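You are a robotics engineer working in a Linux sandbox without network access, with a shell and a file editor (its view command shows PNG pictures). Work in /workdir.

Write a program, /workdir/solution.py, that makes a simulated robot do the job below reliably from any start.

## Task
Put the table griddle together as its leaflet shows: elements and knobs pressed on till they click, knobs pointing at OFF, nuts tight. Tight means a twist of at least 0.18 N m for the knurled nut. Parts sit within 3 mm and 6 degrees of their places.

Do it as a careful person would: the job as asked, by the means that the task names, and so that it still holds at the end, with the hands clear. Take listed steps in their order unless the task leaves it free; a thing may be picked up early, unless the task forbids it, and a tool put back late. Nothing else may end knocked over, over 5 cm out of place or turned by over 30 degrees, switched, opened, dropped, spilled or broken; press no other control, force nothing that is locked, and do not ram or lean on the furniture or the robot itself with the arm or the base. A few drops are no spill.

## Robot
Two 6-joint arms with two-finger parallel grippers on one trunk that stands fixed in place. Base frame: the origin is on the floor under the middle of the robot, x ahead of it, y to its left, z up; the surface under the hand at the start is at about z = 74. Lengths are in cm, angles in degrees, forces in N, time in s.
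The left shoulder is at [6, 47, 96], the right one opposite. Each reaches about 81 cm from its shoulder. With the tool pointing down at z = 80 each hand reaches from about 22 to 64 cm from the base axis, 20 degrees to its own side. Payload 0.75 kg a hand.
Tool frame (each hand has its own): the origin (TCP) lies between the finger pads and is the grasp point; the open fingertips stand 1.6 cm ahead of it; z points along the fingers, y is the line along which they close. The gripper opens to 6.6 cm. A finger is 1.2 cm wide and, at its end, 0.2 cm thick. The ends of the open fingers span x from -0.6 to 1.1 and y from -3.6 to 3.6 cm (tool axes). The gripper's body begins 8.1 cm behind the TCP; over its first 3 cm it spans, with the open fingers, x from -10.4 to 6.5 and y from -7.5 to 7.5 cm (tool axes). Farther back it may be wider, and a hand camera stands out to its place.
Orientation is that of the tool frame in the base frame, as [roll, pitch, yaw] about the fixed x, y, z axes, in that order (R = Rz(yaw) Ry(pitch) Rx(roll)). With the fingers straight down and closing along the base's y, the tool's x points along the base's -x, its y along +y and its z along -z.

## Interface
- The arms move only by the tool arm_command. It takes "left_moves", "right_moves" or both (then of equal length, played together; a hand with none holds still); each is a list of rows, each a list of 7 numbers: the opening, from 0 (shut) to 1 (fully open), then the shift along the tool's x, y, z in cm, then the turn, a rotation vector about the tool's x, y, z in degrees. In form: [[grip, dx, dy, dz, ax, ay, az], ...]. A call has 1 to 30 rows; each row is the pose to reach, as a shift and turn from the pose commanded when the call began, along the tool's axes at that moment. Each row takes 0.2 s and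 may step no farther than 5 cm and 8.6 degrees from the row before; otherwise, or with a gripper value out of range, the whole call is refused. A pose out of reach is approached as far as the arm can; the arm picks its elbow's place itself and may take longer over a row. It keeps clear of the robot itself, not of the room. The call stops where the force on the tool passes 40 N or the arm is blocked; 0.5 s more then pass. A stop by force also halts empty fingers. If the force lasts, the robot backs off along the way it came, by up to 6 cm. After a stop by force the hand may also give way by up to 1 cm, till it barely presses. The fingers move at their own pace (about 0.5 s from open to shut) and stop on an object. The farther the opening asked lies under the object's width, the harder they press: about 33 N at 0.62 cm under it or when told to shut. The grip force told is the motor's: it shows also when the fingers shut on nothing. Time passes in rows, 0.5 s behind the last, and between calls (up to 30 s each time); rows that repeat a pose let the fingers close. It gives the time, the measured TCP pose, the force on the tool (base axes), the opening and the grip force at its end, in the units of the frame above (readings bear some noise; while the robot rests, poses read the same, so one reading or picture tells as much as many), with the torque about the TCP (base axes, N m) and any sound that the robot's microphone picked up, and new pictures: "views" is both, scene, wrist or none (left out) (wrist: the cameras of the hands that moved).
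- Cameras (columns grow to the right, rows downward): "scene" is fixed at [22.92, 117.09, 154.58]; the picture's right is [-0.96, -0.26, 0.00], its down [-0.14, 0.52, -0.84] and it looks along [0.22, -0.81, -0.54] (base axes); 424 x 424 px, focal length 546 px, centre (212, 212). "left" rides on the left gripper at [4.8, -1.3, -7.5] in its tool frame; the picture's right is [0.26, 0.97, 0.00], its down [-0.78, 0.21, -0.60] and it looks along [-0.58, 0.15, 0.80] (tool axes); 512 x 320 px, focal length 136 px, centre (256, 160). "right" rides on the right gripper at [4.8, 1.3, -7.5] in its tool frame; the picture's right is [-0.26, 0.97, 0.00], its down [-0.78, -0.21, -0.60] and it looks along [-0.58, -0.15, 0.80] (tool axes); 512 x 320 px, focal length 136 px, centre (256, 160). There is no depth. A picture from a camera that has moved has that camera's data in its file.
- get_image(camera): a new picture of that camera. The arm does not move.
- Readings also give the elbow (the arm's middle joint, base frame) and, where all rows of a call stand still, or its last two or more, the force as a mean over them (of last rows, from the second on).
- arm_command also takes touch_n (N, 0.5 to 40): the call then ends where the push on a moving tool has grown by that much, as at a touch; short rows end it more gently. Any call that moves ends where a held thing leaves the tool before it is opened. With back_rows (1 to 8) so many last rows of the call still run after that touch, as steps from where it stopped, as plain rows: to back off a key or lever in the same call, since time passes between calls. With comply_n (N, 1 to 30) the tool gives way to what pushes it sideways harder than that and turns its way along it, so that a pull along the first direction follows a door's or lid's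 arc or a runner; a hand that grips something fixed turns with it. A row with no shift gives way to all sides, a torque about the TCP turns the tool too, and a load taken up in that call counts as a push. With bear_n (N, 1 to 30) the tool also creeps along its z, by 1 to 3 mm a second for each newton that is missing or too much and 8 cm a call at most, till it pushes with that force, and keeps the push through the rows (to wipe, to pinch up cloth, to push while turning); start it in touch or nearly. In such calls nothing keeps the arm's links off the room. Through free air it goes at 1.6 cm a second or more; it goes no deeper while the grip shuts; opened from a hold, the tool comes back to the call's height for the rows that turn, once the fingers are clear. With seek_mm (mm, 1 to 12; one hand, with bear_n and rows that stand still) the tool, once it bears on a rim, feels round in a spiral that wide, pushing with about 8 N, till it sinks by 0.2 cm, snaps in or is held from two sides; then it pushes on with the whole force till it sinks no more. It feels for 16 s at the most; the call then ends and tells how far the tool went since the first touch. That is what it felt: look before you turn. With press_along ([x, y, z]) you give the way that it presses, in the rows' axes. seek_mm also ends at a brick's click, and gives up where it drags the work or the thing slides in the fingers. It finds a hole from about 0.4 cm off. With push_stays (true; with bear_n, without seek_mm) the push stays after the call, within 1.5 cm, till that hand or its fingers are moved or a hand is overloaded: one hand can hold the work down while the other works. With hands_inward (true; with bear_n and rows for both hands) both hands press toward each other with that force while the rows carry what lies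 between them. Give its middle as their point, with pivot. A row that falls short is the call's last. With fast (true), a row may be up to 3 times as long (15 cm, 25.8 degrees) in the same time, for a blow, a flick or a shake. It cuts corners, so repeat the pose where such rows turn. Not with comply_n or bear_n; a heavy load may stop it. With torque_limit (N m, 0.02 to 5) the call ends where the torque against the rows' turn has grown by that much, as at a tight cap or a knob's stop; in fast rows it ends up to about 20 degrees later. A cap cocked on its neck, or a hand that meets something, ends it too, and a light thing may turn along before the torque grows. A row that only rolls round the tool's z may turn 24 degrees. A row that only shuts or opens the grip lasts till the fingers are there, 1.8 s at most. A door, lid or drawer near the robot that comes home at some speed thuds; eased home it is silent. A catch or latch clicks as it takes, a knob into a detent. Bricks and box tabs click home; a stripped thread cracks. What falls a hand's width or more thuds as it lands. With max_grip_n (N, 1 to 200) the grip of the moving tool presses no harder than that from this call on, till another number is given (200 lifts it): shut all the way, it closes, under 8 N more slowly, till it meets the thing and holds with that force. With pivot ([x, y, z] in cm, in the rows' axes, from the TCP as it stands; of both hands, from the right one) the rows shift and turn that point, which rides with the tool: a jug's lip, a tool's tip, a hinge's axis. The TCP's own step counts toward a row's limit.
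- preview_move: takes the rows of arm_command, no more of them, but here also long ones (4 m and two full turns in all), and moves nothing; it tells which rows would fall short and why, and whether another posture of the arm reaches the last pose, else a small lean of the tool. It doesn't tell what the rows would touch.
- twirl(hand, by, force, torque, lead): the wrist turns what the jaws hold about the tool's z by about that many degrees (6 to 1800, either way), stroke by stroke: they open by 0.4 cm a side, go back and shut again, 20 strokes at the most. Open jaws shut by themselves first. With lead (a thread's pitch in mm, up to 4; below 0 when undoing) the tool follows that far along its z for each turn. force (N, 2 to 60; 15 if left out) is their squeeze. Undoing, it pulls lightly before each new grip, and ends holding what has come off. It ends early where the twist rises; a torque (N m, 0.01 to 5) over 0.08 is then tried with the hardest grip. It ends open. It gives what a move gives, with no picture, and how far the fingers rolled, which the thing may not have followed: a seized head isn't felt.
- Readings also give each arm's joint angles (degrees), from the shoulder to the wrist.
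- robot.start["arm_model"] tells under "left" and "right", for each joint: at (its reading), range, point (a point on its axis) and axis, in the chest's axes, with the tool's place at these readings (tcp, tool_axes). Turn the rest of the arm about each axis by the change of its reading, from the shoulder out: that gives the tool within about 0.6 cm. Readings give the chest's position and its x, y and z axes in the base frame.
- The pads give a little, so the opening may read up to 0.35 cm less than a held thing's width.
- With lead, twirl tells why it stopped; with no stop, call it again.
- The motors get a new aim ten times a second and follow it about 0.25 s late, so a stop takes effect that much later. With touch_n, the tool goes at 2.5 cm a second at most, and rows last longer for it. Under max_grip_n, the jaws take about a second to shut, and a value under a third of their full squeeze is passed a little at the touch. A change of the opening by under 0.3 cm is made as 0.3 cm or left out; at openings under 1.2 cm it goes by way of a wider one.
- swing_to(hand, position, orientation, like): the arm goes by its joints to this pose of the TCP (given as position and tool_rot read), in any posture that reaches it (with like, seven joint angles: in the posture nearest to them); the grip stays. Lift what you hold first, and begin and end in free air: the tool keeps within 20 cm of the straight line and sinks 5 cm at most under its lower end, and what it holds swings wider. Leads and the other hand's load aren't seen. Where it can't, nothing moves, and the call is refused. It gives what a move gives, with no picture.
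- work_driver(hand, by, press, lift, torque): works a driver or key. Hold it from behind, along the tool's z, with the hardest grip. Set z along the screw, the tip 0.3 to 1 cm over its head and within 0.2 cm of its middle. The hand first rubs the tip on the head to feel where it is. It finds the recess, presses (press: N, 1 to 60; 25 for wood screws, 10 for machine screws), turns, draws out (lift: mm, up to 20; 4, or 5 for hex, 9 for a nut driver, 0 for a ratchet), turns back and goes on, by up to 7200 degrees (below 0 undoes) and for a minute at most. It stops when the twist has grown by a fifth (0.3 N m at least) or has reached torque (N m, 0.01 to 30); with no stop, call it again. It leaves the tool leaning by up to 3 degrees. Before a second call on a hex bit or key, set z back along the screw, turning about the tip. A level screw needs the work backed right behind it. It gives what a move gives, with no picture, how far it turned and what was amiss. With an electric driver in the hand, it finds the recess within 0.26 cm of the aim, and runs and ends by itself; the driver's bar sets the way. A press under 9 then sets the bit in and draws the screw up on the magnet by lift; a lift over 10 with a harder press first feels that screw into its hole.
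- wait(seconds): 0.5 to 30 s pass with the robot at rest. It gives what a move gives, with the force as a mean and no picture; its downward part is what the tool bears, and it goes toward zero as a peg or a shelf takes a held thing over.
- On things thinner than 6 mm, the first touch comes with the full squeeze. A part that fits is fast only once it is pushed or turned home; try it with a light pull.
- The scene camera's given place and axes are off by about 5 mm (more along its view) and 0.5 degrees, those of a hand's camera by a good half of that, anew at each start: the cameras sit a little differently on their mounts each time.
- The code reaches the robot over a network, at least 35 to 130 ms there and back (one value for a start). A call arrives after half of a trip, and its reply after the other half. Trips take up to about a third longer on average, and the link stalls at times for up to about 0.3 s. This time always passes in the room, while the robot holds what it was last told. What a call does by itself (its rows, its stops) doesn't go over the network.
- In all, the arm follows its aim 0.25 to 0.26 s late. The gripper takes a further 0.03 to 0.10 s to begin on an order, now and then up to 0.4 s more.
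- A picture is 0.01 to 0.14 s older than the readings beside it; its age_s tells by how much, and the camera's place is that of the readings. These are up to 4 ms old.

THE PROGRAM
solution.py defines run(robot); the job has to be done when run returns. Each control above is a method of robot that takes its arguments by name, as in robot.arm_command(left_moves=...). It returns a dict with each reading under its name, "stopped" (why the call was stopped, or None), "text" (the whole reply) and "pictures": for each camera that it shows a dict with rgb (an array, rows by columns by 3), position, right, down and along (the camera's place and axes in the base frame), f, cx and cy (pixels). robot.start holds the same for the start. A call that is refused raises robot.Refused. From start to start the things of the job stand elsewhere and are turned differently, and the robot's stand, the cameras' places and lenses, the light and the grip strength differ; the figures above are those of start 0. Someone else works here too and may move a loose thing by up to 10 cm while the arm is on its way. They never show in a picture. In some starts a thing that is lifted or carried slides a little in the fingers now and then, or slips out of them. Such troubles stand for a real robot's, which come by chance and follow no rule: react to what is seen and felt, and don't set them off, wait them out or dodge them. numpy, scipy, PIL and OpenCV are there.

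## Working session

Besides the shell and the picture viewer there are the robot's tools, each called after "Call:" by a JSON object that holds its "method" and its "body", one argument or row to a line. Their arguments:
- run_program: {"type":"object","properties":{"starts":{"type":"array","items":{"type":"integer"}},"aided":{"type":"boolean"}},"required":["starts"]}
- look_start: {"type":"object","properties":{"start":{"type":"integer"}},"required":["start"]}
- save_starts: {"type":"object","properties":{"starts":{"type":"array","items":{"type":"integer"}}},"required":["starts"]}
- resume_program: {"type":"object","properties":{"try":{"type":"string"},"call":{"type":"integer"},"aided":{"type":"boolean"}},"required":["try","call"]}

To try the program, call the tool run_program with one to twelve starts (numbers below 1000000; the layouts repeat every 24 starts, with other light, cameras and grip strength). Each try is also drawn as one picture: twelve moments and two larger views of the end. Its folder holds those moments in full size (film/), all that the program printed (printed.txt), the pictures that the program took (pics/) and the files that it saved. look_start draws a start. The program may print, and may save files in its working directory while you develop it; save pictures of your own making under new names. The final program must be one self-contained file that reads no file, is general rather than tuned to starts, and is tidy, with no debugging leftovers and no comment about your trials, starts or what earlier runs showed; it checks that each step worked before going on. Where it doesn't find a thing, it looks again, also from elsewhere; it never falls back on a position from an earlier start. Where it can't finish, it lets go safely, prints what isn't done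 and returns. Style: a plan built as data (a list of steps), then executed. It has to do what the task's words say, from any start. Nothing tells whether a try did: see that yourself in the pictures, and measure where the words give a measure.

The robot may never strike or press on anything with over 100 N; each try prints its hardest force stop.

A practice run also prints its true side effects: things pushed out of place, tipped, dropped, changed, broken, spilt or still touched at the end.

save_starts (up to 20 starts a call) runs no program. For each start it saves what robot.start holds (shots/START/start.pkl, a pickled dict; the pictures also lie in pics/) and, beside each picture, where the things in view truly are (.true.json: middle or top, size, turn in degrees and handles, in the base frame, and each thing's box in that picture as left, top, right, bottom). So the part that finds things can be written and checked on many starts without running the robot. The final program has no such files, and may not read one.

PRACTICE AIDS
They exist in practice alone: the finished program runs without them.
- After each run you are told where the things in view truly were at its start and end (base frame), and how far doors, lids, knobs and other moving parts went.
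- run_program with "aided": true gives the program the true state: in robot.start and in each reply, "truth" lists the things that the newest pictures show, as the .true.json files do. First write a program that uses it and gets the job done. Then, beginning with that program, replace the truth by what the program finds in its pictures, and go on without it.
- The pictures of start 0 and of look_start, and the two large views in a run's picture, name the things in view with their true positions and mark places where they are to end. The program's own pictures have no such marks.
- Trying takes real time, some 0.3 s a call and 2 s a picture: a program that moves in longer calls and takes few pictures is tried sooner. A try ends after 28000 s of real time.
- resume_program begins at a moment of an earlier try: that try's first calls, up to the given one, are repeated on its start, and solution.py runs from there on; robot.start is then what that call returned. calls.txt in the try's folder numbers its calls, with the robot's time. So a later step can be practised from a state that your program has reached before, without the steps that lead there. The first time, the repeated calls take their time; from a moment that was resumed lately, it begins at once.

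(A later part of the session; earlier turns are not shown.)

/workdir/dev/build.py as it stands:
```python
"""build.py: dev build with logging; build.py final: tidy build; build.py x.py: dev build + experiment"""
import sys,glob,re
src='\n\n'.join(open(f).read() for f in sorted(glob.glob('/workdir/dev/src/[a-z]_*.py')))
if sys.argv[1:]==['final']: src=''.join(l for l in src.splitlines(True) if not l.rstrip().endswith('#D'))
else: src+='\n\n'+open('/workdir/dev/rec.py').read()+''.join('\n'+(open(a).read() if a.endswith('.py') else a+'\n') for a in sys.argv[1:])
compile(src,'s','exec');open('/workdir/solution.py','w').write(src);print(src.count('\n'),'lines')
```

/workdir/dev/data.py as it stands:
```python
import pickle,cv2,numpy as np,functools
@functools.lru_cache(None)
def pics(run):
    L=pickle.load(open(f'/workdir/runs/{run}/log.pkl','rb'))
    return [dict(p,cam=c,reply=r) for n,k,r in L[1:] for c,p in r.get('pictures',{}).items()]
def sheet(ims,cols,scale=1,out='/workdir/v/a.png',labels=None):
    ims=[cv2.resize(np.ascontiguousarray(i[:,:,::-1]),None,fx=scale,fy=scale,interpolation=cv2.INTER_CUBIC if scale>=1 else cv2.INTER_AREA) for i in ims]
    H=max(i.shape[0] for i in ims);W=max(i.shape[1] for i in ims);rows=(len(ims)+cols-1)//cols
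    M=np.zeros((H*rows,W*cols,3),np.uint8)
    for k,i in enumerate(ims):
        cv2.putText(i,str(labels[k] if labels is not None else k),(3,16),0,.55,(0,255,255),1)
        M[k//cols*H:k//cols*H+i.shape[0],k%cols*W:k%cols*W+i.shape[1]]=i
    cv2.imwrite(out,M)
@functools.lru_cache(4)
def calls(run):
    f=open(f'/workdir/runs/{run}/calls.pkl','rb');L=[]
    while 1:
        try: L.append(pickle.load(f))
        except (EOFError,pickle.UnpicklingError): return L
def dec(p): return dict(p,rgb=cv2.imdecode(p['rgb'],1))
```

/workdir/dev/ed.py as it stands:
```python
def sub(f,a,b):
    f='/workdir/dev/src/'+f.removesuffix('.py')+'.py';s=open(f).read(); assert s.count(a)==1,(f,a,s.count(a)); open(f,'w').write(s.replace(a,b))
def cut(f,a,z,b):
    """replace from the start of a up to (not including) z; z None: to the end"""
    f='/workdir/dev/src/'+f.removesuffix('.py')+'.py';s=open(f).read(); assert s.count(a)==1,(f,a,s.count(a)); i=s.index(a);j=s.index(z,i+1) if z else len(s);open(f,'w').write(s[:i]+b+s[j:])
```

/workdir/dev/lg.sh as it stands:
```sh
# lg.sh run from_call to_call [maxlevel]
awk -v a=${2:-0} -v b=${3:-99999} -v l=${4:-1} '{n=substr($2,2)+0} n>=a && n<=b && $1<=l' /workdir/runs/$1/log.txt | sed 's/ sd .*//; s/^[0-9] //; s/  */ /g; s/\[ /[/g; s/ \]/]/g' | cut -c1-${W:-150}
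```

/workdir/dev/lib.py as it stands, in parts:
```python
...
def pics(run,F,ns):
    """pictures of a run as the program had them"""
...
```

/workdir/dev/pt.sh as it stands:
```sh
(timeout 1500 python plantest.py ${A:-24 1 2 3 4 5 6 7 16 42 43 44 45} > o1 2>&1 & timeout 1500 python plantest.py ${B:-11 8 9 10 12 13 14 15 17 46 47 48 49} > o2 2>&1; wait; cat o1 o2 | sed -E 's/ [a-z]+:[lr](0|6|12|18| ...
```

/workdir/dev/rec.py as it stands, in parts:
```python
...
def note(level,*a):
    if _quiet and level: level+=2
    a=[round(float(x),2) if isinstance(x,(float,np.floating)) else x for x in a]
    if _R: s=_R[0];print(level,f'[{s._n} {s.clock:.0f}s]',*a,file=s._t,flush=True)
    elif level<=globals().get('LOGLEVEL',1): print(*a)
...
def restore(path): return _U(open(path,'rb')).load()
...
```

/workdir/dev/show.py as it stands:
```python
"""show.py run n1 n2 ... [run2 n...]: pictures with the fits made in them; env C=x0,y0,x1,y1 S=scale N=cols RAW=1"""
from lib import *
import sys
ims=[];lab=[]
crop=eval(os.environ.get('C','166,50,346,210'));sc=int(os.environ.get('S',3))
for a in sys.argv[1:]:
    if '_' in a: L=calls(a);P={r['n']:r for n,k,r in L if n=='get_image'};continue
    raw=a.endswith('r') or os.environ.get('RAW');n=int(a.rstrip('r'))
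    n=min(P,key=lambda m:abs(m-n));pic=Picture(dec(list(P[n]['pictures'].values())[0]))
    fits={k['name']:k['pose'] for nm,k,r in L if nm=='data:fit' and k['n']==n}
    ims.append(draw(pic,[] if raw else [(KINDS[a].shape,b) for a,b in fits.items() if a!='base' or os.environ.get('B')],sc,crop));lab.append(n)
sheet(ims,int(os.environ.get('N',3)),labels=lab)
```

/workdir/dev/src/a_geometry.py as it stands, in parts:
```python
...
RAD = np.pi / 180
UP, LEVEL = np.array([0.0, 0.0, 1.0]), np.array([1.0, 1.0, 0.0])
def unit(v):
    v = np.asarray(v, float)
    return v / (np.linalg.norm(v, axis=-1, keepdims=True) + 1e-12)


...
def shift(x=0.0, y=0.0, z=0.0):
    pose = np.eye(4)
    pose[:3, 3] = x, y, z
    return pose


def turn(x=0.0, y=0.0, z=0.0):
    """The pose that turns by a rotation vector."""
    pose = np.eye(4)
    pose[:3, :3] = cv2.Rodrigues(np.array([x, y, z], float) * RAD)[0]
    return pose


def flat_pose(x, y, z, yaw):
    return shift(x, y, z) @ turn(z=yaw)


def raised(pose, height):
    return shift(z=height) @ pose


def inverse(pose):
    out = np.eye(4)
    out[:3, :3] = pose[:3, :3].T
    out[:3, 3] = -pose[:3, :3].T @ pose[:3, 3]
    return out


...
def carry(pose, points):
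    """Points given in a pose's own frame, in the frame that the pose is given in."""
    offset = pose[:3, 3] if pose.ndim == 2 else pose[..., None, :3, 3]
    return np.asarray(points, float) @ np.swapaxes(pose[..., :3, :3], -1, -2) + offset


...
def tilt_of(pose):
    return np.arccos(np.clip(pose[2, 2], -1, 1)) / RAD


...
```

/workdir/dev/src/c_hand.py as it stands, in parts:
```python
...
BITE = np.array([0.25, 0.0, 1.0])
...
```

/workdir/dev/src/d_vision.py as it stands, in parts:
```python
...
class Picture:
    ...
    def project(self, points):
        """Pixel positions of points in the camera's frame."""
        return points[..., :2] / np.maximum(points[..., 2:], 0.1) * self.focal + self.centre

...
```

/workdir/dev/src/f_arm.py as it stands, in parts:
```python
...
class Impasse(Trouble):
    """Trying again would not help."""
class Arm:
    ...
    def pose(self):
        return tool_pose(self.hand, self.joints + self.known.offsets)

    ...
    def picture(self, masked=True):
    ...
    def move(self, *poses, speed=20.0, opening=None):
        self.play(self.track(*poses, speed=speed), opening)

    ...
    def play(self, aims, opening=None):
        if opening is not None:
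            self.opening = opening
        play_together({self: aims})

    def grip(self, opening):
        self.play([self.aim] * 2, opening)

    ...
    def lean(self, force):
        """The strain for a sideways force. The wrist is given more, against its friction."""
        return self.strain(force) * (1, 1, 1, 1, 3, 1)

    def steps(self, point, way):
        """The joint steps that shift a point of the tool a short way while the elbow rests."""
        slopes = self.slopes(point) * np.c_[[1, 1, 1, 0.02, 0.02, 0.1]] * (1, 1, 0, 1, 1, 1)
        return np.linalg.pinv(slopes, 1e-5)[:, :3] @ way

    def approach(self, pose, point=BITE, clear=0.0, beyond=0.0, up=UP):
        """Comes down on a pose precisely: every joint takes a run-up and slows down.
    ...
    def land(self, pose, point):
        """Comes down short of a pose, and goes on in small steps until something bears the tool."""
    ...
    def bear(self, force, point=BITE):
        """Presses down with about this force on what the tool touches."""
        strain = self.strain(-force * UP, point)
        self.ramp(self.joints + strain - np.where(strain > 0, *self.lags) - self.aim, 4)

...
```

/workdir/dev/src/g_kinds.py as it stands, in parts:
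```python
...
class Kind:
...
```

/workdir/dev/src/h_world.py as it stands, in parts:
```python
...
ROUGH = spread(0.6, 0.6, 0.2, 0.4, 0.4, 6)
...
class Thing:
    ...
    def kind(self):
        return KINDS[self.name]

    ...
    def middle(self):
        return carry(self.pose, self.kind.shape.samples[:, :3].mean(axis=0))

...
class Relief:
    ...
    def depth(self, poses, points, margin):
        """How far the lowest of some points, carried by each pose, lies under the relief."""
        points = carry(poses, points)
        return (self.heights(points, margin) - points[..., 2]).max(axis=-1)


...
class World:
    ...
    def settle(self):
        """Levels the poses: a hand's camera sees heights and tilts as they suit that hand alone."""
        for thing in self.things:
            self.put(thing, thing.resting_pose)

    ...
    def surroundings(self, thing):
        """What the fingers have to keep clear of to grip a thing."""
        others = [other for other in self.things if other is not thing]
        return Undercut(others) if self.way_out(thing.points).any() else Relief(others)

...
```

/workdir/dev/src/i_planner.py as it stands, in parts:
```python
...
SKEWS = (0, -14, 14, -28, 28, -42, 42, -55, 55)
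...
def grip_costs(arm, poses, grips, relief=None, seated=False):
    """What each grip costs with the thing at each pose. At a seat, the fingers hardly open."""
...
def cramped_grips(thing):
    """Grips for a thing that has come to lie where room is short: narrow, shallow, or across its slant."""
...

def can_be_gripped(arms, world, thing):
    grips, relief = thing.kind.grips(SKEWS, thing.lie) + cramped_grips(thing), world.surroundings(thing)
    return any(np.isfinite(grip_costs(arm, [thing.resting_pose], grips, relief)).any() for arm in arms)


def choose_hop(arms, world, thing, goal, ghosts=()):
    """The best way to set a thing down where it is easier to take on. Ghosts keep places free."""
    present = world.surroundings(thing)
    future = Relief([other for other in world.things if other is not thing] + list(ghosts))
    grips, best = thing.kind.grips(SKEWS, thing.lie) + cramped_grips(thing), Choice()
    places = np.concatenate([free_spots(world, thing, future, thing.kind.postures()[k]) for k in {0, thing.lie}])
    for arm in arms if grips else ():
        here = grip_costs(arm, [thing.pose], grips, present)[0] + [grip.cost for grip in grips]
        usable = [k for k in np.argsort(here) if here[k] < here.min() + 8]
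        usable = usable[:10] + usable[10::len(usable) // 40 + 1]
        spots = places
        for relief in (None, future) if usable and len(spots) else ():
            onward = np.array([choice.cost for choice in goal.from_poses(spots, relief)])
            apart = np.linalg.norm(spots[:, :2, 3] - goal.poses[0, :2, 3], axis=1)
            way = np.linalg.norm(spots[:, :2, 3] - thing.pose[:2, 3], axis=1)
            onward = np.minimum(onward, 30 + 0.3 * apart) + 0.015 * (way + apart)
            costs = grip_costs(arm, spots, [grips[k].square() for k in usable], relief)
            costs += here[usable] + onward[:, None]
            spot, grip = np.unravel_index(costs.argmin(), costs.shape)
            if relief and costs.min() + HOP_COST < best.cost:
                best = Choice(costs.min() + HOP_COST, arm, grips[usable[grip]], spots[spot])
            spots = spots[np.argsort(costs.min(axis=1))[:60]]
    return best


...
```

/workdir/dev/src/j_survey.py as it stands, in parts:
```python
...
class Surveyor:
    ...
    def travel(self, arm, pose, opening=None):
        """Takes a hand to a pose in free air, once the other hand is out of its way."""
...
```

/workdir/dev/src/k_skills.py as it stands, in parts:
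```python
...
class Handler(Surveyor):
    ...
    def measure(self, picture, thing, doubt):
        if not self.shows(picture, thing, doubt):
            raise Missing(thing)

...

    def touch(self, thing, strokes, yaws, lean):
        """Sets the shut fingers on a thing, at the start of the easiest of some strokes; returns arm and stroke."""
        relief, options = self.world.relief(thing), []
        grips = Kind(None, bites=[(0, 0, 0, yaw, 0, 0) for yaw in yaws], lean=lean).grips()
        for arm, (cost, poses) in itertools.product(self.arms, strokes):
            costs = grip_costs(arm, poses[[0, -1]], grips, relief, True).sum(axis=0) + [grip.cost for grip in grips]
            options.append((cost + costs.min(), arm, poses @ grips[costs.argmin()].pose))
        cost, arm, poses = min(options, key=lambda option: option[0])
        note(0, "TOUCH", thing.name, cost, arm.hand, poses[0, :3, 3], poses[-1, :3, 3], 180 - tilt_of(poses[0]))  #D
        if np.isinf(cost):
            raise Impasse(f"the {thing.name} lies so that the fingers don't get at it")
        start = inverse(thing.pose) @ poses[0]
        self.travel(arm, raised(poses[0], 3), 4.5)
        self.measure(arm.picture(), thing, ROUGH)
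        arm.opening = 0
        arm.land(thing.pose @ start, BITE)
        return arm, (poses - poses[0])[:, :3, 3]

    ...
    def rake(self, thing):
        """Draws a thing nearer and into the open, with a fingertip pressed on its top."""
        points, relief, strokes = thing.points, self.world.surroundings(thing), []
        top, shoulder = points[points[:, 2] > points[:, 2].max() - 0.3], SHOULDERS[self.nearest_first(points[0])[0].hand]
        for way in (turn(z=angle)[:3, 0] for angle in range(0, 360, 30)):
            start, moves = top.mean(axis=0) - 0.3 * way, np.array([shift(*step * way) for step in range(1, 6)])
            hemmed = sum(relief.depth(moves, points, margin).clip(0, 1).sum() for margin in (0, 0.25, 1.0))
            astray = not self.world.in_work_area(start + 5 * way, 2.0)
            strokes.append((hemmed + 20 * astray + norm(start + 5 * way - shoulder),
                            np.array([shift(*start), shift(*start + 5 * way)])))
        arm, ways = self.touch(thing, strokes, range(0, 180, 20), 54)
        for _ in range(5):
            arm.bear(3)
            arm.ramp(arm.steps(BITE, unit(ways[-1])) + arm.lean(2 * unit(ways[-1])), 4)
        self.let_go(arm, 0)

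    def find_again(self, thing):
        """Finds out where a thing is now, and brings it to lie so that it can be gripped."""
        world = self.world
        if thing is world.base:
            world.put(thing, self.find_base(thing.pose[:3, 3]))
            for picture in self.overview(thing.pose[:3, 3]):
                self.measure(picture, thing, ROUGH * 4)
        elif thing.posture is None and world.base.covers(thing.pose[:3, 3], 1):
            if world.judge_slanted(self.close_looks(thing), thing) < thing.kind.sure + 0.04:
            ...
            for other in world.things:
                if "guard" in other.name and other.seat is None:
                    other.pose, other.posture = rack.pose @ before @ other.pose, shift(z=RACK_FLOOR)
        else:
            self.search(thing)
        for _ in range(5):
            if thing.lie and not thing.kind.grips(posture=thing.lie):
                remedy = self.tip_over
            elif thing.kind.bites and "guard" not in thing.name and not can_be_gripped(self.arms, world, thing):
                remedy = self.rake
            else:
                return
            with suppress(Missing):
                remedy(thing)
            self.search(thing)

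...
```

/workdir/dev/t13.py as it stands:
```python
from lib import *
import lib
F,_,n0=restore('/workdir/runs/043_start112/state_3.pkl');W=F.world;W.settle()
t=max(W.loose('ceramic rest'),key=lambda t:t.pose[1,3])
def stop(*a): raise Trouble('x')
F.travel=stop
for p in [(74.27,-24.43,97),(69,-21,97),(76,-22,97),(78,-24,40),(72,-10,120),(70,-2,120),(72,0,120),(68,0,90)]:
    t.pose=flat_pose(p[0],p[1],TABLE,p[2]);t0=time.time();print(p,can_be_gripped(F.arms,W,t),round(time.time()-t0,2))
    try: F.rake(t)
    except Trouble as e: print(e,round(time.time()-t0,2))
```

View /workdir/v/a.png

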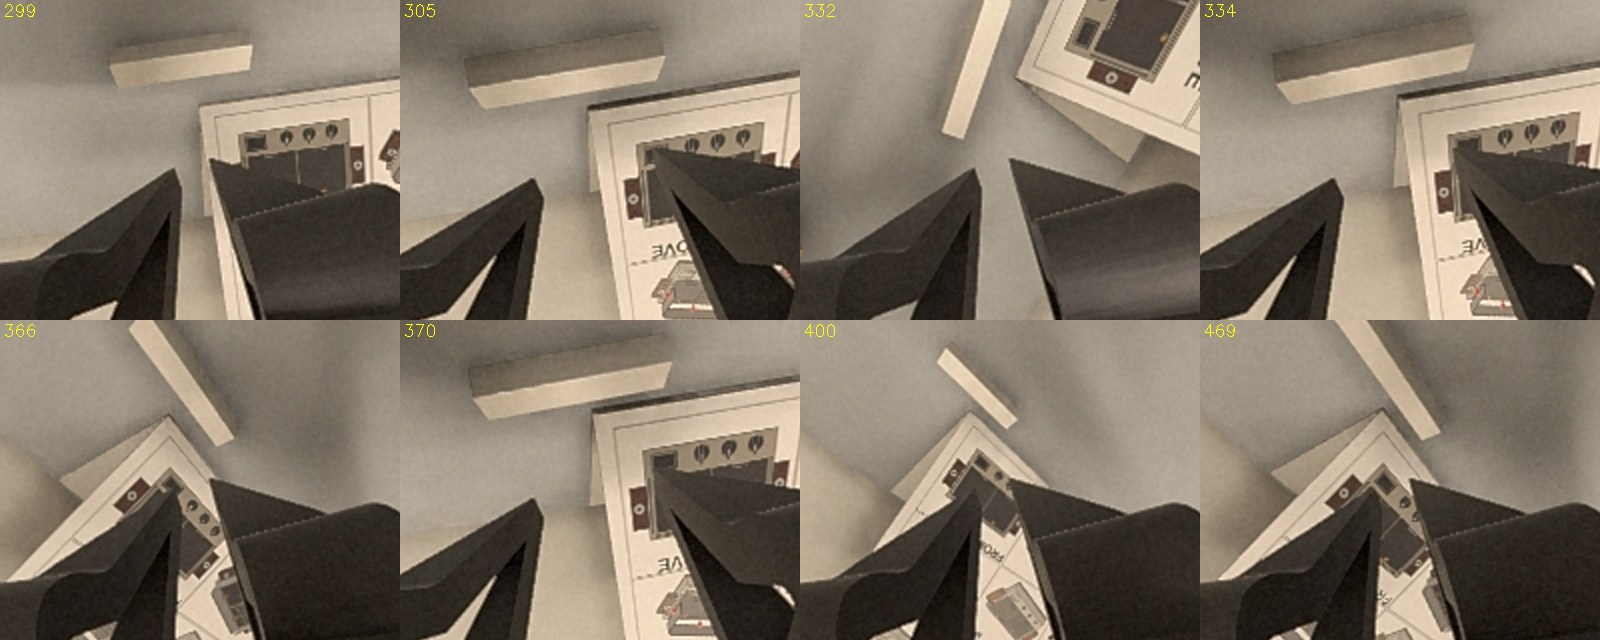

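```bash
cd /workdir/dev; sed -n 1,75p src/e_kinematics.py; sed -n 1,45p src/c_hand.py; python - <<'E'
from lib import *
m=calls('044_start112')[0][2].get('arm_model') or calls('043_start112')[0][2]['arm_model']
print([(j['range']) for j in m['right']['joints']] if 'joints' in m['right'] else m['right'])
E
```

```text
# --------------------------------------------------------------------------------------
# Kinematics. The joints are waist, shoulder, elbow, forearm roll, wrist and hand roll.
# --------------------------------------------------------------------------------------

HANDS = ("left", "right")
SHOULDERS = {"left": np.array([6.0, 47.0, 96.0]), "right": np.array([6.0, -47.0, 96.0])}
UPPER_ARM, FOREARM, HAND_LENGTH = np.array([5.955, 0.0, 30.0]), 30.0, 19.975
LINKS = np.array([0 * UP, 0 * UP, UPPER_ARM, FOREARM * UP, 0 * UP, HAND_LENGTH * UP])
AXES = (2, 1, 1, 2, 1, 2)
JOINT_LOW = np.array([-120.0, -60.0, 22.0, -100.0, 8.0, -172.0])
JOINT_HIGH = np.array([120.0, 69.3, 150.0, 100.0, 122.0, 172.0])
TRUNK_EDGE = np.array([16.3, 82.9])
HAND_BALLS = np.array([(x, side * y, z, radius) for side in (-1, 1) for x, y, z, radius in (
    (0.1, 3.1, -1, 3.4), (0.15, 3.9, -5.3, 4.5), (-0.2, 4.8, -8.5, 4.6), (-10.1, 1.4, -11.6, 2.6),
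    (6.1, 0.6, -8.6, 1.7), (0, 2, -20, 5))])


def joint_frames(hand, joints):
    """The frames of the six joints; the last is that of the tool."""
    frames, pose = [], shift(*SHOULDERS[hand])
    for link, axis, angle in zip(LINKS, AXES, np.moveaxis(joints, -1, 0) * RAD):
        step, a, b = np.tile(shift(*link), (*angle.shape, 1, 1)), (axis + 1) % 3, (axis + 2) % 3
        step[..., a, a] = step[..., b, b] = np.cos(angle)
        step[..., b, a], step[..., a, b] = np.sin(angle), -np.sin(angle)
        pose = pose @ step
        frames.append(pose)
    return frames


def tool_pose(hand, joints):
    return joint_frames(hand, joints)[-1]


def jacobian(hand, joints):
    """The tool's twist, in its own frame, for one degree of each joint."""
    frames = joint_frames(hand, joints)
    back = inverse(frames[-1])
    return np.array([adjoint(back @ frame)[:, 3 + axis] for frame, axis in zip(frames, AXES)]).T


def joints_for(hand, poses):
    """Joint angles, elbow up, for one tool pose or many. Too far off, the arm is straight."""
    wrist = poses[..., :3, 3] - HAND_LENGTH * poses[..., :3, 2] - SHOULDERS[hand]
    x, y, z = np.moveaxis(wrist, -1, 0)
    upper, crook = norm(UPPER_ARM), np.arctan2(UPPER_ARM[0], UPPER_ARM[2])
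    span = np.clip(np.linalg.norm(wrist, axis=-1), 1.0, upper + FOREARM - 1e-6)
    waist = np.arctan2(y, x)
    shoulder = (np.arctan2(np.hypot(x, y), z) - crook
                - np.arccos((upper ** 2 + span ** 2 - FOREARM ** 2) / (2 * upper * span)))
    elbow = crook + np.arccos((span ** 2 - upper ** 2 - FOREARM ** 2) / (2 * upper * FOREARM))
    x, y, z = np.moveaxis(poses[..., :3, :3], (-2, -1), (0, 1))
    x, y = np.cos(waist) * x + np.sin(waist) * y, np.cos(waist) * y - np.sin(waist) * x
    cos, sin = np.cos(shoulder + elbow), np.sin(shoulder + elbow)
    x, z = cos * x - sin * z, cos * z + sin * x
    return np.stack([waist, shoulder, elbow, np.arctan2(y[2], x[2]),
                     np.arccos(np.clip(z[2], -1, 1)), np.arctan2(z[1], -z[0])], axis=-1) / RAD


def joint_margin(joints):
    """How many degrees the joints stay inside their working ranges."""
    return np.minimum(joints - JOINT_LOW, JOINT_HIGH - joints).min(axis=-1)


def trunk_gap(hand, joints):
    """How far the hand stays from the beam that carries the arms."""
    balls = carry(tool_pose(hand, joints), HAND_BALLS[:, :3])
    outside = np.maximum(balls[..., ::2] - TRUNK_EDGE, 0)
    return (np.linalg.norm(outside, axis=-1) - HAND_BALLS[:, 3]).min(axis=-1)


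@dataclass
class Calibration:
    """What an arm's joint readings are off by, and where its camera sits on the tool."""
    hand: str
    mount: np.ndarray
# --------------------------------------------------------------------------------------
# The gripper's own shape, in the tool frame.
# --------------------------------------------------------------------------------------

TIP, OPEN, EMPTY = 1.55, 6.6, 0.08
BITE = np.array([0.25, 0.0, 1.0])
TIPS = np.array([(-0.4, 0, TIP), (0.9, 0, TIP)])
DOWN = turn(y=180)
BODY_POINTS = np.array([(x, y, z + min(x + 4, 0) / 5) for x in np.linspace(-10.9, 6.5, 11)
                        for y in np.linspace(-7.5, 7.5, 10) for z in (-8.1, -12.0)
                        if (abs(x) < 4 or abs(y) < 3) and (z > -9 or not -10 < x < 6)])


def on_finger(side, width, points):
    """Tool frame points from (x, distance behind the finger's inner face, z)."""
    x, depth, z = np.array(points, float).T
    return np.c_[x, side * (width / 2 + 0.162 - 0.1 * z + depth), z]


@lru_cache(100)
def finger_points(width):
    """Points on the outside of both fingers."""
    points = []
    for back in (0, 0.5, 1.0, 1.6, 2.3, 3.1, 4.0, 5.2, 6.7):
        depth = np.interp(back, (0, 1, 2, 3, 4.5, 7), (0.2, 0.55, 0.9, 1.2, 1.75, 2.9))
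        low, high = min(-0.07 - 0.36 * back, -0.6), 3.0 if back > 6 else 0.9 + 0.2 * back
        points += [(x, 0, TIP - back) for x in (low, high)]
        points += [(x, depth, TIP - back) for x in np.linspace(low, high, 3 if back < 2 else 5)]
    return np.vstack([on_finger(side, width, points) for side in (-1, 1)])


def finger_shape(width, sides=(-1, 1)):
    """The finger edges that the hand's camera sees; of the given sides, the inner face too."""
    shape = Shape(step=0.2)
    for side in (-1, 1):
        edges = [((0.95, 0.289, 1.3), (1.81, 1.71, -2.95), DARK, 1)]
        if side in sides:
            edges += [((-2.59, 0, -5.45), (-0.07, 0, TIP), DARK, 1),
                      ((-0.07, 0, TIP), (0.8, 0, TIP), DARK, 2),
                      ((0.286, 0, -0.224), (-1.873, 0, -6.25), EITHER, 1),
                      ((0.286, 0, -0.224), (1.24, 0, -4.95), EITHER, 1)]
        for a, b, tone, weight in edges:
            shape.line(*on_finger(side, width, (a, b)[::-side]), tone, weight)
    return shape

{'at': [42.53, 15.89, 0.0, 86.11, 0.2, 78.97, 42.21], 'range': [[-175.0, 175.0], [-104.0, 70.0], [0.0, 0.0], [2.0, 178.0], [-175.0, 175.0], [-105.0, 126.0], [-175.0, 175.0]], 'point': [[6.0, -47.0, -4.8], [6.0, -47.0, 0.0], [6.0, -47.0, 0.0], [16.27, -37.58, 27.22], [30.69, -24.35, 23.06], [37.9, -17.74, 20.98], [37.74, -17.83, 10.51]], 'axis': [[0.0, 0.0, 1.0], [-0.676, 0.7369, 0.0], [0.0, 0.0, 0.0], [-0.676, 0.7369, 0.0], [0.7208, 0.6612, -0.208], [-0.6755, 0.7374, 0.0034], [-0.0148, -0.009, -0.9999]], 'slides': [False, False, False, False, False, False, False], 'tcp': [37.61, -17.92, 1.01], 'tool_axes': [[-0.9999, -0.004, 0.0141], [-0.0042, 1.0, -0.0089], [-0.014, -0.009, -0.9999]]}
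```

```bash
cd /workdir/dev; cat > e.py <<'E'
from ed import *
cut('k_skills','''    def touch(self''','''    def find_again''','''    def take_aim(self, thing, strokes, yaws, lean):
        """Brings a hand over the easiest of some strokes at a thing; returns the arm and its tool's poses."""
        relief, options = self.world.relief(thing), []
        grips = Kind(None, bites=[(0, 0, 0, yaw, 0, 0) for yaw in yaws], lean=lean).grips()
        for arm, (cost, poses) in itertools.product(self.arms, strokes):
            costs = grip_costs(arm, poses[[0, -1]], grips, relief, True).sum(axis=0) + [grip.cost for grip in grips]
            options.append((cost + costs.min(), arm, poses @ grips[costs.argmin()].pose))
        cost, arm, poses = min(options, key=lambda option: option[0])
        note(0, "STROKE", thing.name, cost, arm.hand, poses[0, :3, 3], poses[-1, :3, 3], 180 - tilt_of(poses[0]))  #D
        if np.isinf(cost):
            raise Impasse(f"the {thing.name} lies so that the fingers don't get at it")
        back = inverse(thing.pose)
        self.travel(arm, raised(poses[0], 4), 4.5)
        self.measure(arm.picture(), thing, ROUGH)
        arm.opening = 0
        return arm, thing.pose @ back @ poses

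    def tip_over(self, thing):
        """Rolls a thing over the edge it stands on, with a fingertip pressed on its top."""
        bearing, arcs = np.arctan2(*thing.pose[1::-1, 2]) / RAD, []
        for way in range(0, 360, 45 if tilt_of(thing.pose) > 135 else 180):
            frame = flat_pose(*thing.middle[:2], 0, bearing + way)
            x, _, z = carry(inverse(frame), thing.points).T
            edge, top = np.array([x.max(), 0, z.min()]), np.array([x[z > z.max() - 0.3].max() - 0.3, 0, z.max()])
            arcs.append((3 * (way != 180), frame @ [shift(*edge + carry(turn(y=angle), top - edge))
                                                    for angle in range(0, 66, 5)]))
        arm, arc = self.take_aim(thing, arcs, [90], 30)
        ways = (arc - arc[0])[:, :3, 3]
        arm.land(arc[0], BITE)
        arm.bear(3)
        arm.play([arm.aim + arm.steps(BITE, way) + arm.lean(3 * unit(ways[-1] * LEVEL)) for way in ways])
        arm.move(shift(*ways[-1] * LEVEL / 2) @ raised(arm.pose, 4), speed=6)

    def shove(self, thing):
        """Pushes a thing with the shut fingers, so that it turns or slides to where a grip gets at it."""
        relief, points, strokes, results = self.world.surroundings(thing), thing.points, [], []
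        for angle, length in itertools.product(range(0, 360, 20), (2, 3.5)):
            frame = flat_pose(*thing.middle[:2], points[:, 2].min() + 0.4, angle)
            x, y, _ = carry(inverse(frame), points).T
            for lever in (0, y.min() + 0.9, y.max() - 0.9) if np.ptp(y) > 4.5 else (0,):
                rear, ahead = x[np.abs(y - lever) < 1.2].min(), length / (1 + lever ** 2 / np.mean(x * x + y * y))
                strokes.append(frame @ [shift(rear - 1.2, lever), shift(rear - 0.4 + length, lever)])
                swing = turn(z=-lever * ahead / np.mean(x * x + y * y) / RAD)
                results.append(frame @ shift(ahead) @ swing @ inverse(frame))
        results = np.array(results)
        costs = easiest_grips(self.arms, self.world, thing, results @ thing.pose)
        costs[relief.depth(results, points, 0) > relief.depth(np.eye(4), points, 0) + 0.3] = np.inf
        arm, (start, end) = self.take_aim(thing, list(zip(costs, strokes)), range(0, 180, 20), 54)
        arm.approach(start, clear=np.ptp(points[:, 2]))
        arm.move(end, speed=2)
        arm.move(start, raised(start, 4), speed=6)

''')
sub('k_skills','''            elif thing.kind.bites and "guard" not in thing.name and not can_be_gripped(self.arms, world, thing):
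                remedy = self.rake
''','''            elif (thing.kind.bites and "guard" not in thing.name
                  and np.isinf(easiest_grips(self.arms, world, thing, [thing.pose])[0])):
                remedy = self.shove
''')
sub('k_skills','''        for _ in range(5):
            if thing.lie''','''        for _ in range(5):
            world.settle()
            if thing.lie''')
cut('i_planner','''def can_be_gripped''','''def choose_hop(arms''','''def easiest_grips(arms, world, thing, poses):
    """What the easiest of all grips costs with a thing at each of some poses."""
    grips, relief = thing.kind.grips(SKEWS, thing.lie) + cramped_grips(thing), world.surroundings(thing)
    costs = np.array([grip_costs(arm, poses, grips, relief) for arm in arms]) + [grip.cost for grip in grips]
    return costs.min(axis=(0, 2))


''')
E
python e.py; sed -i 's/can_be_gripped(F.arms,W,t)/easiest_grips(F.arms,W,t,[t.pose])/; s/F.rake/F.shove/' t13.py; /usr/bin/time -v python t13.py 2>&1 | grep -v "^\s" ; grep -n "find_again(" src/*.py
```

```text
bash: line 522: /usr/bin/time: No such file or directory
src/k_skills.py:249:    def find_again(self, thing):
src/k_skills.py:287:            self.find_again(thing)
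src/k_skills.py:296:                    self.find_again(doubtful[-1])
src/l_fitter.py:87:            self.find_again(self.world.base)
```

```bash
cd /workdir/dev; echo "import resource;print(resource.getrusage(0).ru_maxrss/1e3)" >> t13.py; python t13.py; python build.py "RESUME='/workdir/runs/043_start112/state_3.pkl'" LAST=4
```

```text
(74.27, -24.43, 97) [inf] 0.08
STROKE ceramic rest 21.93 right [ 75.69 -28.88  76.11] [ 73.54 -27.08  76.11] 48.0
x 0.98
(69, -21, 97) [12.04] 0.09
STROKE ceramic rest 7.82 right [ 70.6  -25.39  76.18] [ 67.3  -22.62  76.18] 36.0
x 1.16
(76, -22, 97) [inf] 0.09
STROKE ceramic rest inf left [ 73.3  -22.    76.04] [ 76.1  -22.    76.04] 54.0
the ceramic rest lies so that the fingers don't get at it 0.92
(78, -24, 40) [inf] 0.09
STROKE ceramic rest inf left [ 73.73 -24.    76.04] [ 76.53 -24.    76.04] 54.0
the ceramic rest lies so that the fingers don't get at it 0.92
(72, -10, 120) [inf] 0.09
STROKE ceramic rest inf left [ 68.65 -10.    76.04] [ 71.45 -10.    76.04] 54.0
the ceramic rest lies so that the fingers don't get at it 0.87
(70, -2, 120) [inf] 0.08
STROKE ceramic rest inf left [66.65 -2.   76.04] [69.45 -2.   76.04] 54.0
the ceramic rest lies so that the fingers don't get at it 0.86
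(72, 0, 120) [inf] 0.08
STROKE ceramic rest inf left [68.65  0.   76.04] [71.45  0.   76.04] 54.0
the ceramic rest lies so that the fingers don't get at it 0.88
(68, 0, 90) [inf] 0.09
STROKE ceramic rest inf left [65.44 -0.   76.04] [68.24 -0.   76.04] 54.0
the ceramic rest lies so that the fingers don't get at it 0.96
148.16
3095 lines
```

Call:
{"method": "resume_program", "body": {
  "try": "043_start112",
  "call": 289
}}

```text
start 112: the program ran to its end; ended at 640 s after 76 calls; force stops 0; side effects: tg pin block was pushed out of place; picture: runs/045_start112/film.png
truly, at the start (base frame, cm): griddle base middle [54.7, -5.2, 77.5], turned -90.0 degrees; long splash guard middle [46.8, -41.0, 77.7], turned 2.0 degrees; grease cup middle [41.0, -18.2, 75.4], turned -87.0 degrees; ceramic rest middle [68.9, -21.6, 74.6], turned 98.0 degrees; ribbed plate middle [39.4, 22.1, 75.3], turned 104.0 degrees; lock pin middle [35.3, 9.5, 75.5], turned -38.0 degrees; side handle middle [36.9, 34.3, 74.7], turned -86.0 degrees; short splash guard middle [39.2, -44.5, 77.7], turned 2.0 degrees; ceramic rest middle [69.1, -31.1, 74.6], turned -166.0 degrees; flat plate middle [54.8, 22.0, 75.3], turned -89.0 degrees; lock pin middle [37.3, -4.1, 75.5], turned -119.0 degrees; side handle middle [48.5, 33.4, 74.7], turned -91.0 degrees; short splash guard middle [54.6, -43.9, 77.7], turned 2.0 degrees; heating element middle [37.4, -29.7, 74.7], turned -83.0 degrees; knurled nut middle [62.0, 33.5, 74.6], turned 119.0 degrees; heating element middle [50.1, -30.1, 74.7], turned -164.0 degrees
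truly, at the end (base frame, cm): griddle base middle [39.2, -6.4, 77.5], turned -91.0 degrees; long splash guard middle [46.8, -41.0, 77.7], turned 2.0 degrees; grease cup middle [58.5, -32.8, 75.4], turned -104.0 degrees; ceramic rest middle [37.4, -12.6, 76.8], turned 90.0 degrees; ribbed plate middle [39.4, 22.1, 75.3], turned 104.0 degrees; lock pin middle [31.2, 13.2, 75.5], turned -70.0 degrees; side handle middle [36.9, 34.3, 74.7], turned -86.0 degrees; short splash guard middle [39.2, -44.5, 77.7], turned 2.0 degrees; ceramic rest middle [37.7, -0.1, 76.8], turned -91.0 degrees; flat plate middle [54.8, 22.0, 75.3], turned -89.0 degrees; lock pin middle [42.9, -34.6, 75.5], turned -102.0 degrees; side handle middle [48.5, 33.4, 74.7], turned -91.0 degrees; short splash guard middle [54.6, -43.9, 77.7], turned 2.0 degrees; heating element middle [37.4, -29.7, 74.7], turned -83.0 degrees; knurled nut middle [62.0, 33.5, 74.6], turned 119.0 degrees; heating element middle [50.1, -30.1, 74.7], turned -164.0 degrees
Trying again: the ceramic rest is not seen where it should be
```

```bash
cd /workdir/dev; W=150 sh lg.sh 045_start112 0 2000 0
```

```text
[289 0s] == step 3 cpu 0.69
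[289 0s] pick ceramic rest right [69.26 -20.9 74.] lean 42.0 skew [28.1 0. 31.21] opening 5.16 [13.53 65.78 46.82 43.69 44.07 -67.78]
[291 497s] TROUBLE the ceramic rest is not seen where it should be
[303 520s] FOUND ceramic rest [74.28 -24.41 73.85] 0.05 
[303 520s] STROKE ceramic rest 22.26 right [75.75 -28.85 76.11] [73.6 -27.05 76.11] 48.0
[320 558s] FOUND ceramic rest [73.84 -23.03 73.84] 0.06 
[320 558s] pick ceramic rest right [73.84 -23.03 74.] lean 48.0 skew [40.87 -0. 36.8] opening 6.6 [11.27 67.21 47.01 46.11 30.49 -59.5]
[330 581s] set down ceramic rest [55.4 -18.8 74.] -111.34
[342 598s] pick ceramic rest right [55.43 -16.94 74.] lean 6.0 skew None opening 2.7 [28.7 57.76 53.15 6.47 67.53 -50.29]
[365 640s] CHECK ceramic rest seated 0.85 astray 0.87 share 0.83 [-0.06 -0.03 -0.07] [1.94 -0.03 0.75] True
[365 640s] == step 4 cpu 18.0
```

```bash
cd /workdir/dev; RAW=1 C=56,0,456,260 S=1 N=4 python show.py 043_start104 100 102 106 143 145 149 163 165 169 188 190 196;  W=150 sh lg.sh 043_start104 76 108 0
```

```text
[83 152s] set down grease cup [32.6 -41.6 74.] 104.34
[97 171s] pick pin block right [35.42 -11.65 74.] lean 12.0 skew None opening 4.06 [46.04 34.1 101.15 14.9 37.05 -51.42]
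[106 189s] set down pin block [62.6 -29.6 74.] -63.54
```

View /workdir/v/a.png

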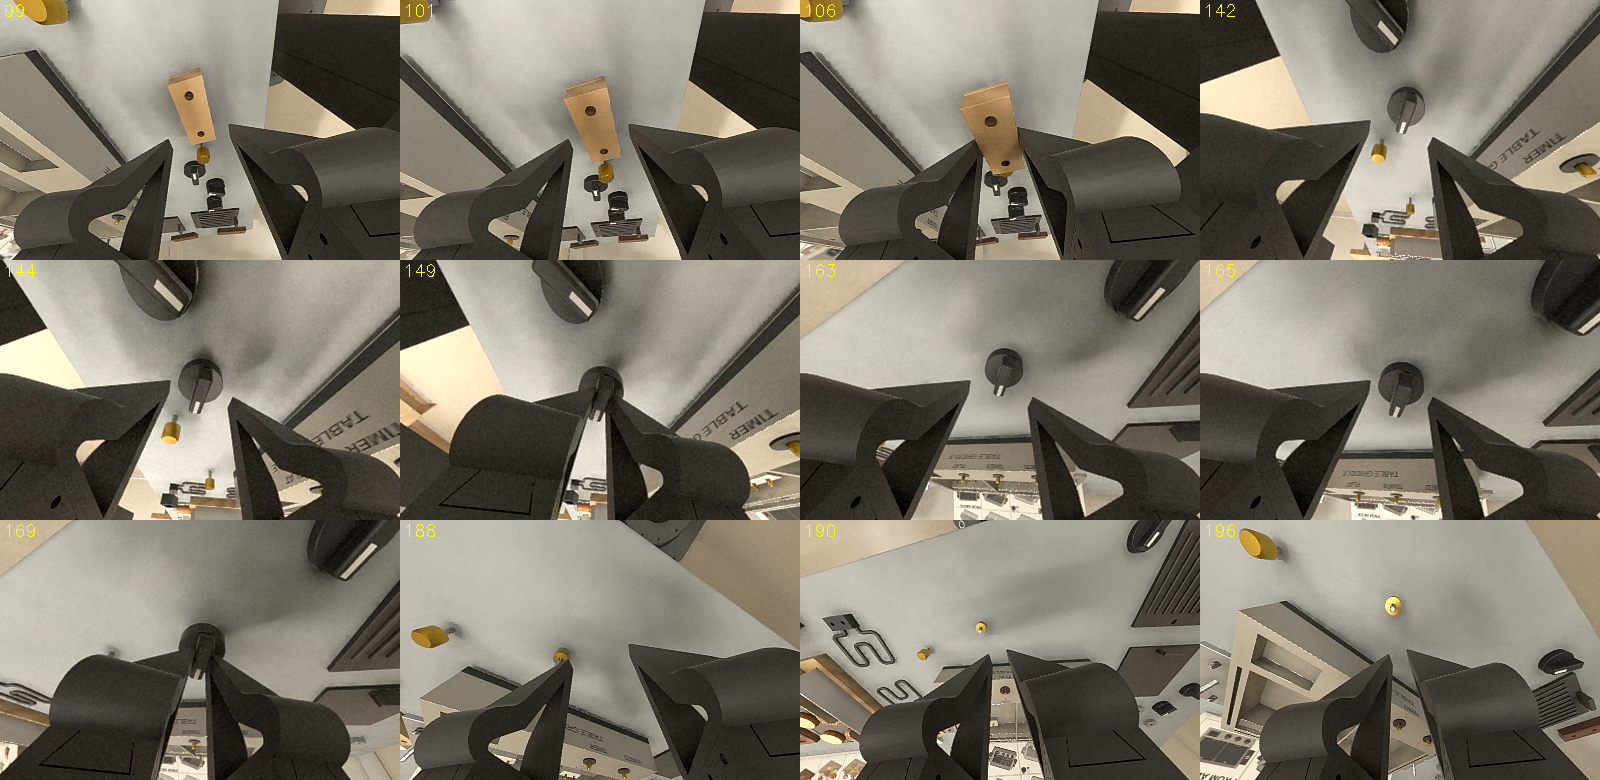

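```bash
cd /workdir/dev; python - <<'E'
from lib import *
run='043_start104';F,_,_=restore(f'/workdir/runs/{run}/state_1.pkl')
P=pics(run,F,range(140,191));ims=[];lab=[]
for n,p in P.items():
    c=carry(inverse(p.pose),np.array([(37.5,-8,75.5),(35.9,-6.4,76.4)]));u=p.project(c)
    if c[0,2]>0 and 30<u[0,0]<482 and 0<u[0,1]<290:
        im=cv2.resize(cv2.getRectSubPix(p.rgb.clip(0,255).astype(np.uint8),(100,100),tuple(map(float,u[0]))),None,fx=3,fy=3,interpolation=cv2.INTER_CUBIC)
        cv2.circle(im,tuple(int(v) for v in (u[1]-u[0])*3+150),25,(0,255,0));ims.append(im);lab.append(n)
sheet(ims,5,labels=lab)
E
```

```text
(no output)
```

View /workdir/v/a.png

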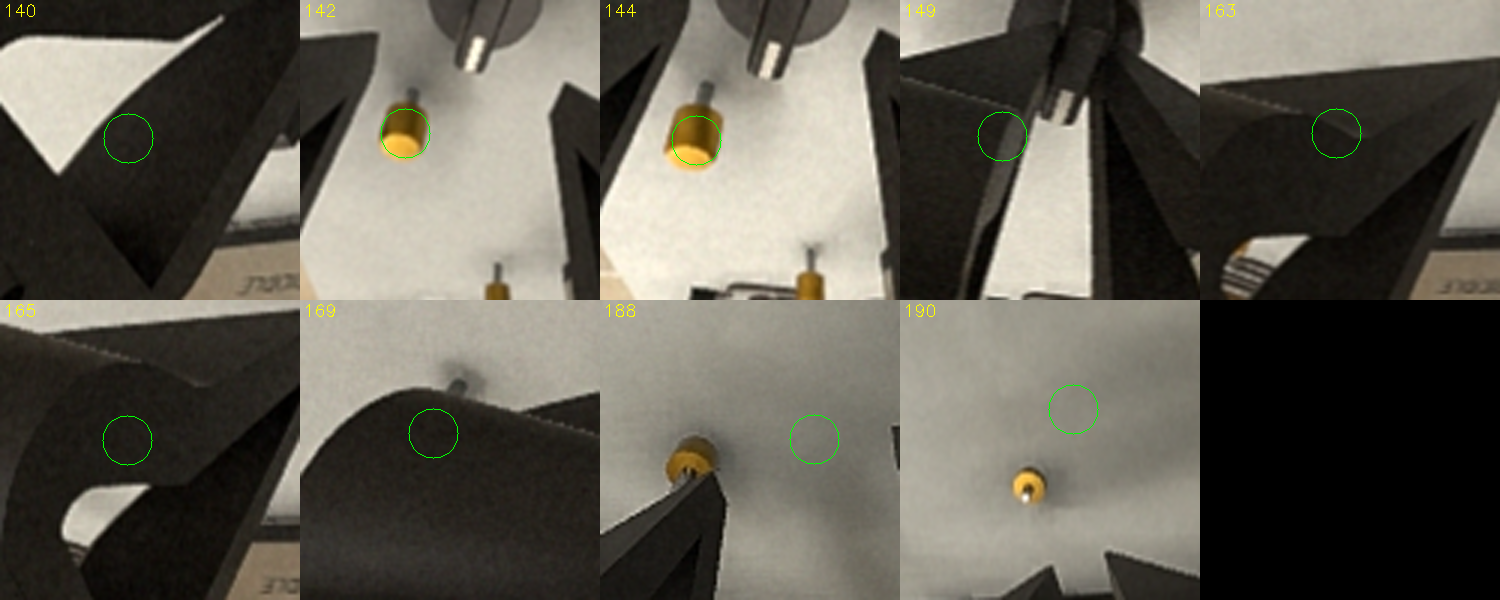

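```bash
cd /workdir/dev; python build.py && A="4" B="11" sh pt.sh 2>&1 | tail -5 | cut -c1-100
```

```text
3091 lines
 1 4 (52,10,-92) cpu 34 picks 31 BASE2(39,3,-65) heati:r36 BASE2(34,-6,-90) knurl:l30->(37,-8^) BASE
 1 11 (58,6,-88) cpu 37 picks 33 BASE2(44,4,-110) BASE2(39,-9,-90) flat:l36 side:l36s->(41,-15^) knu
```

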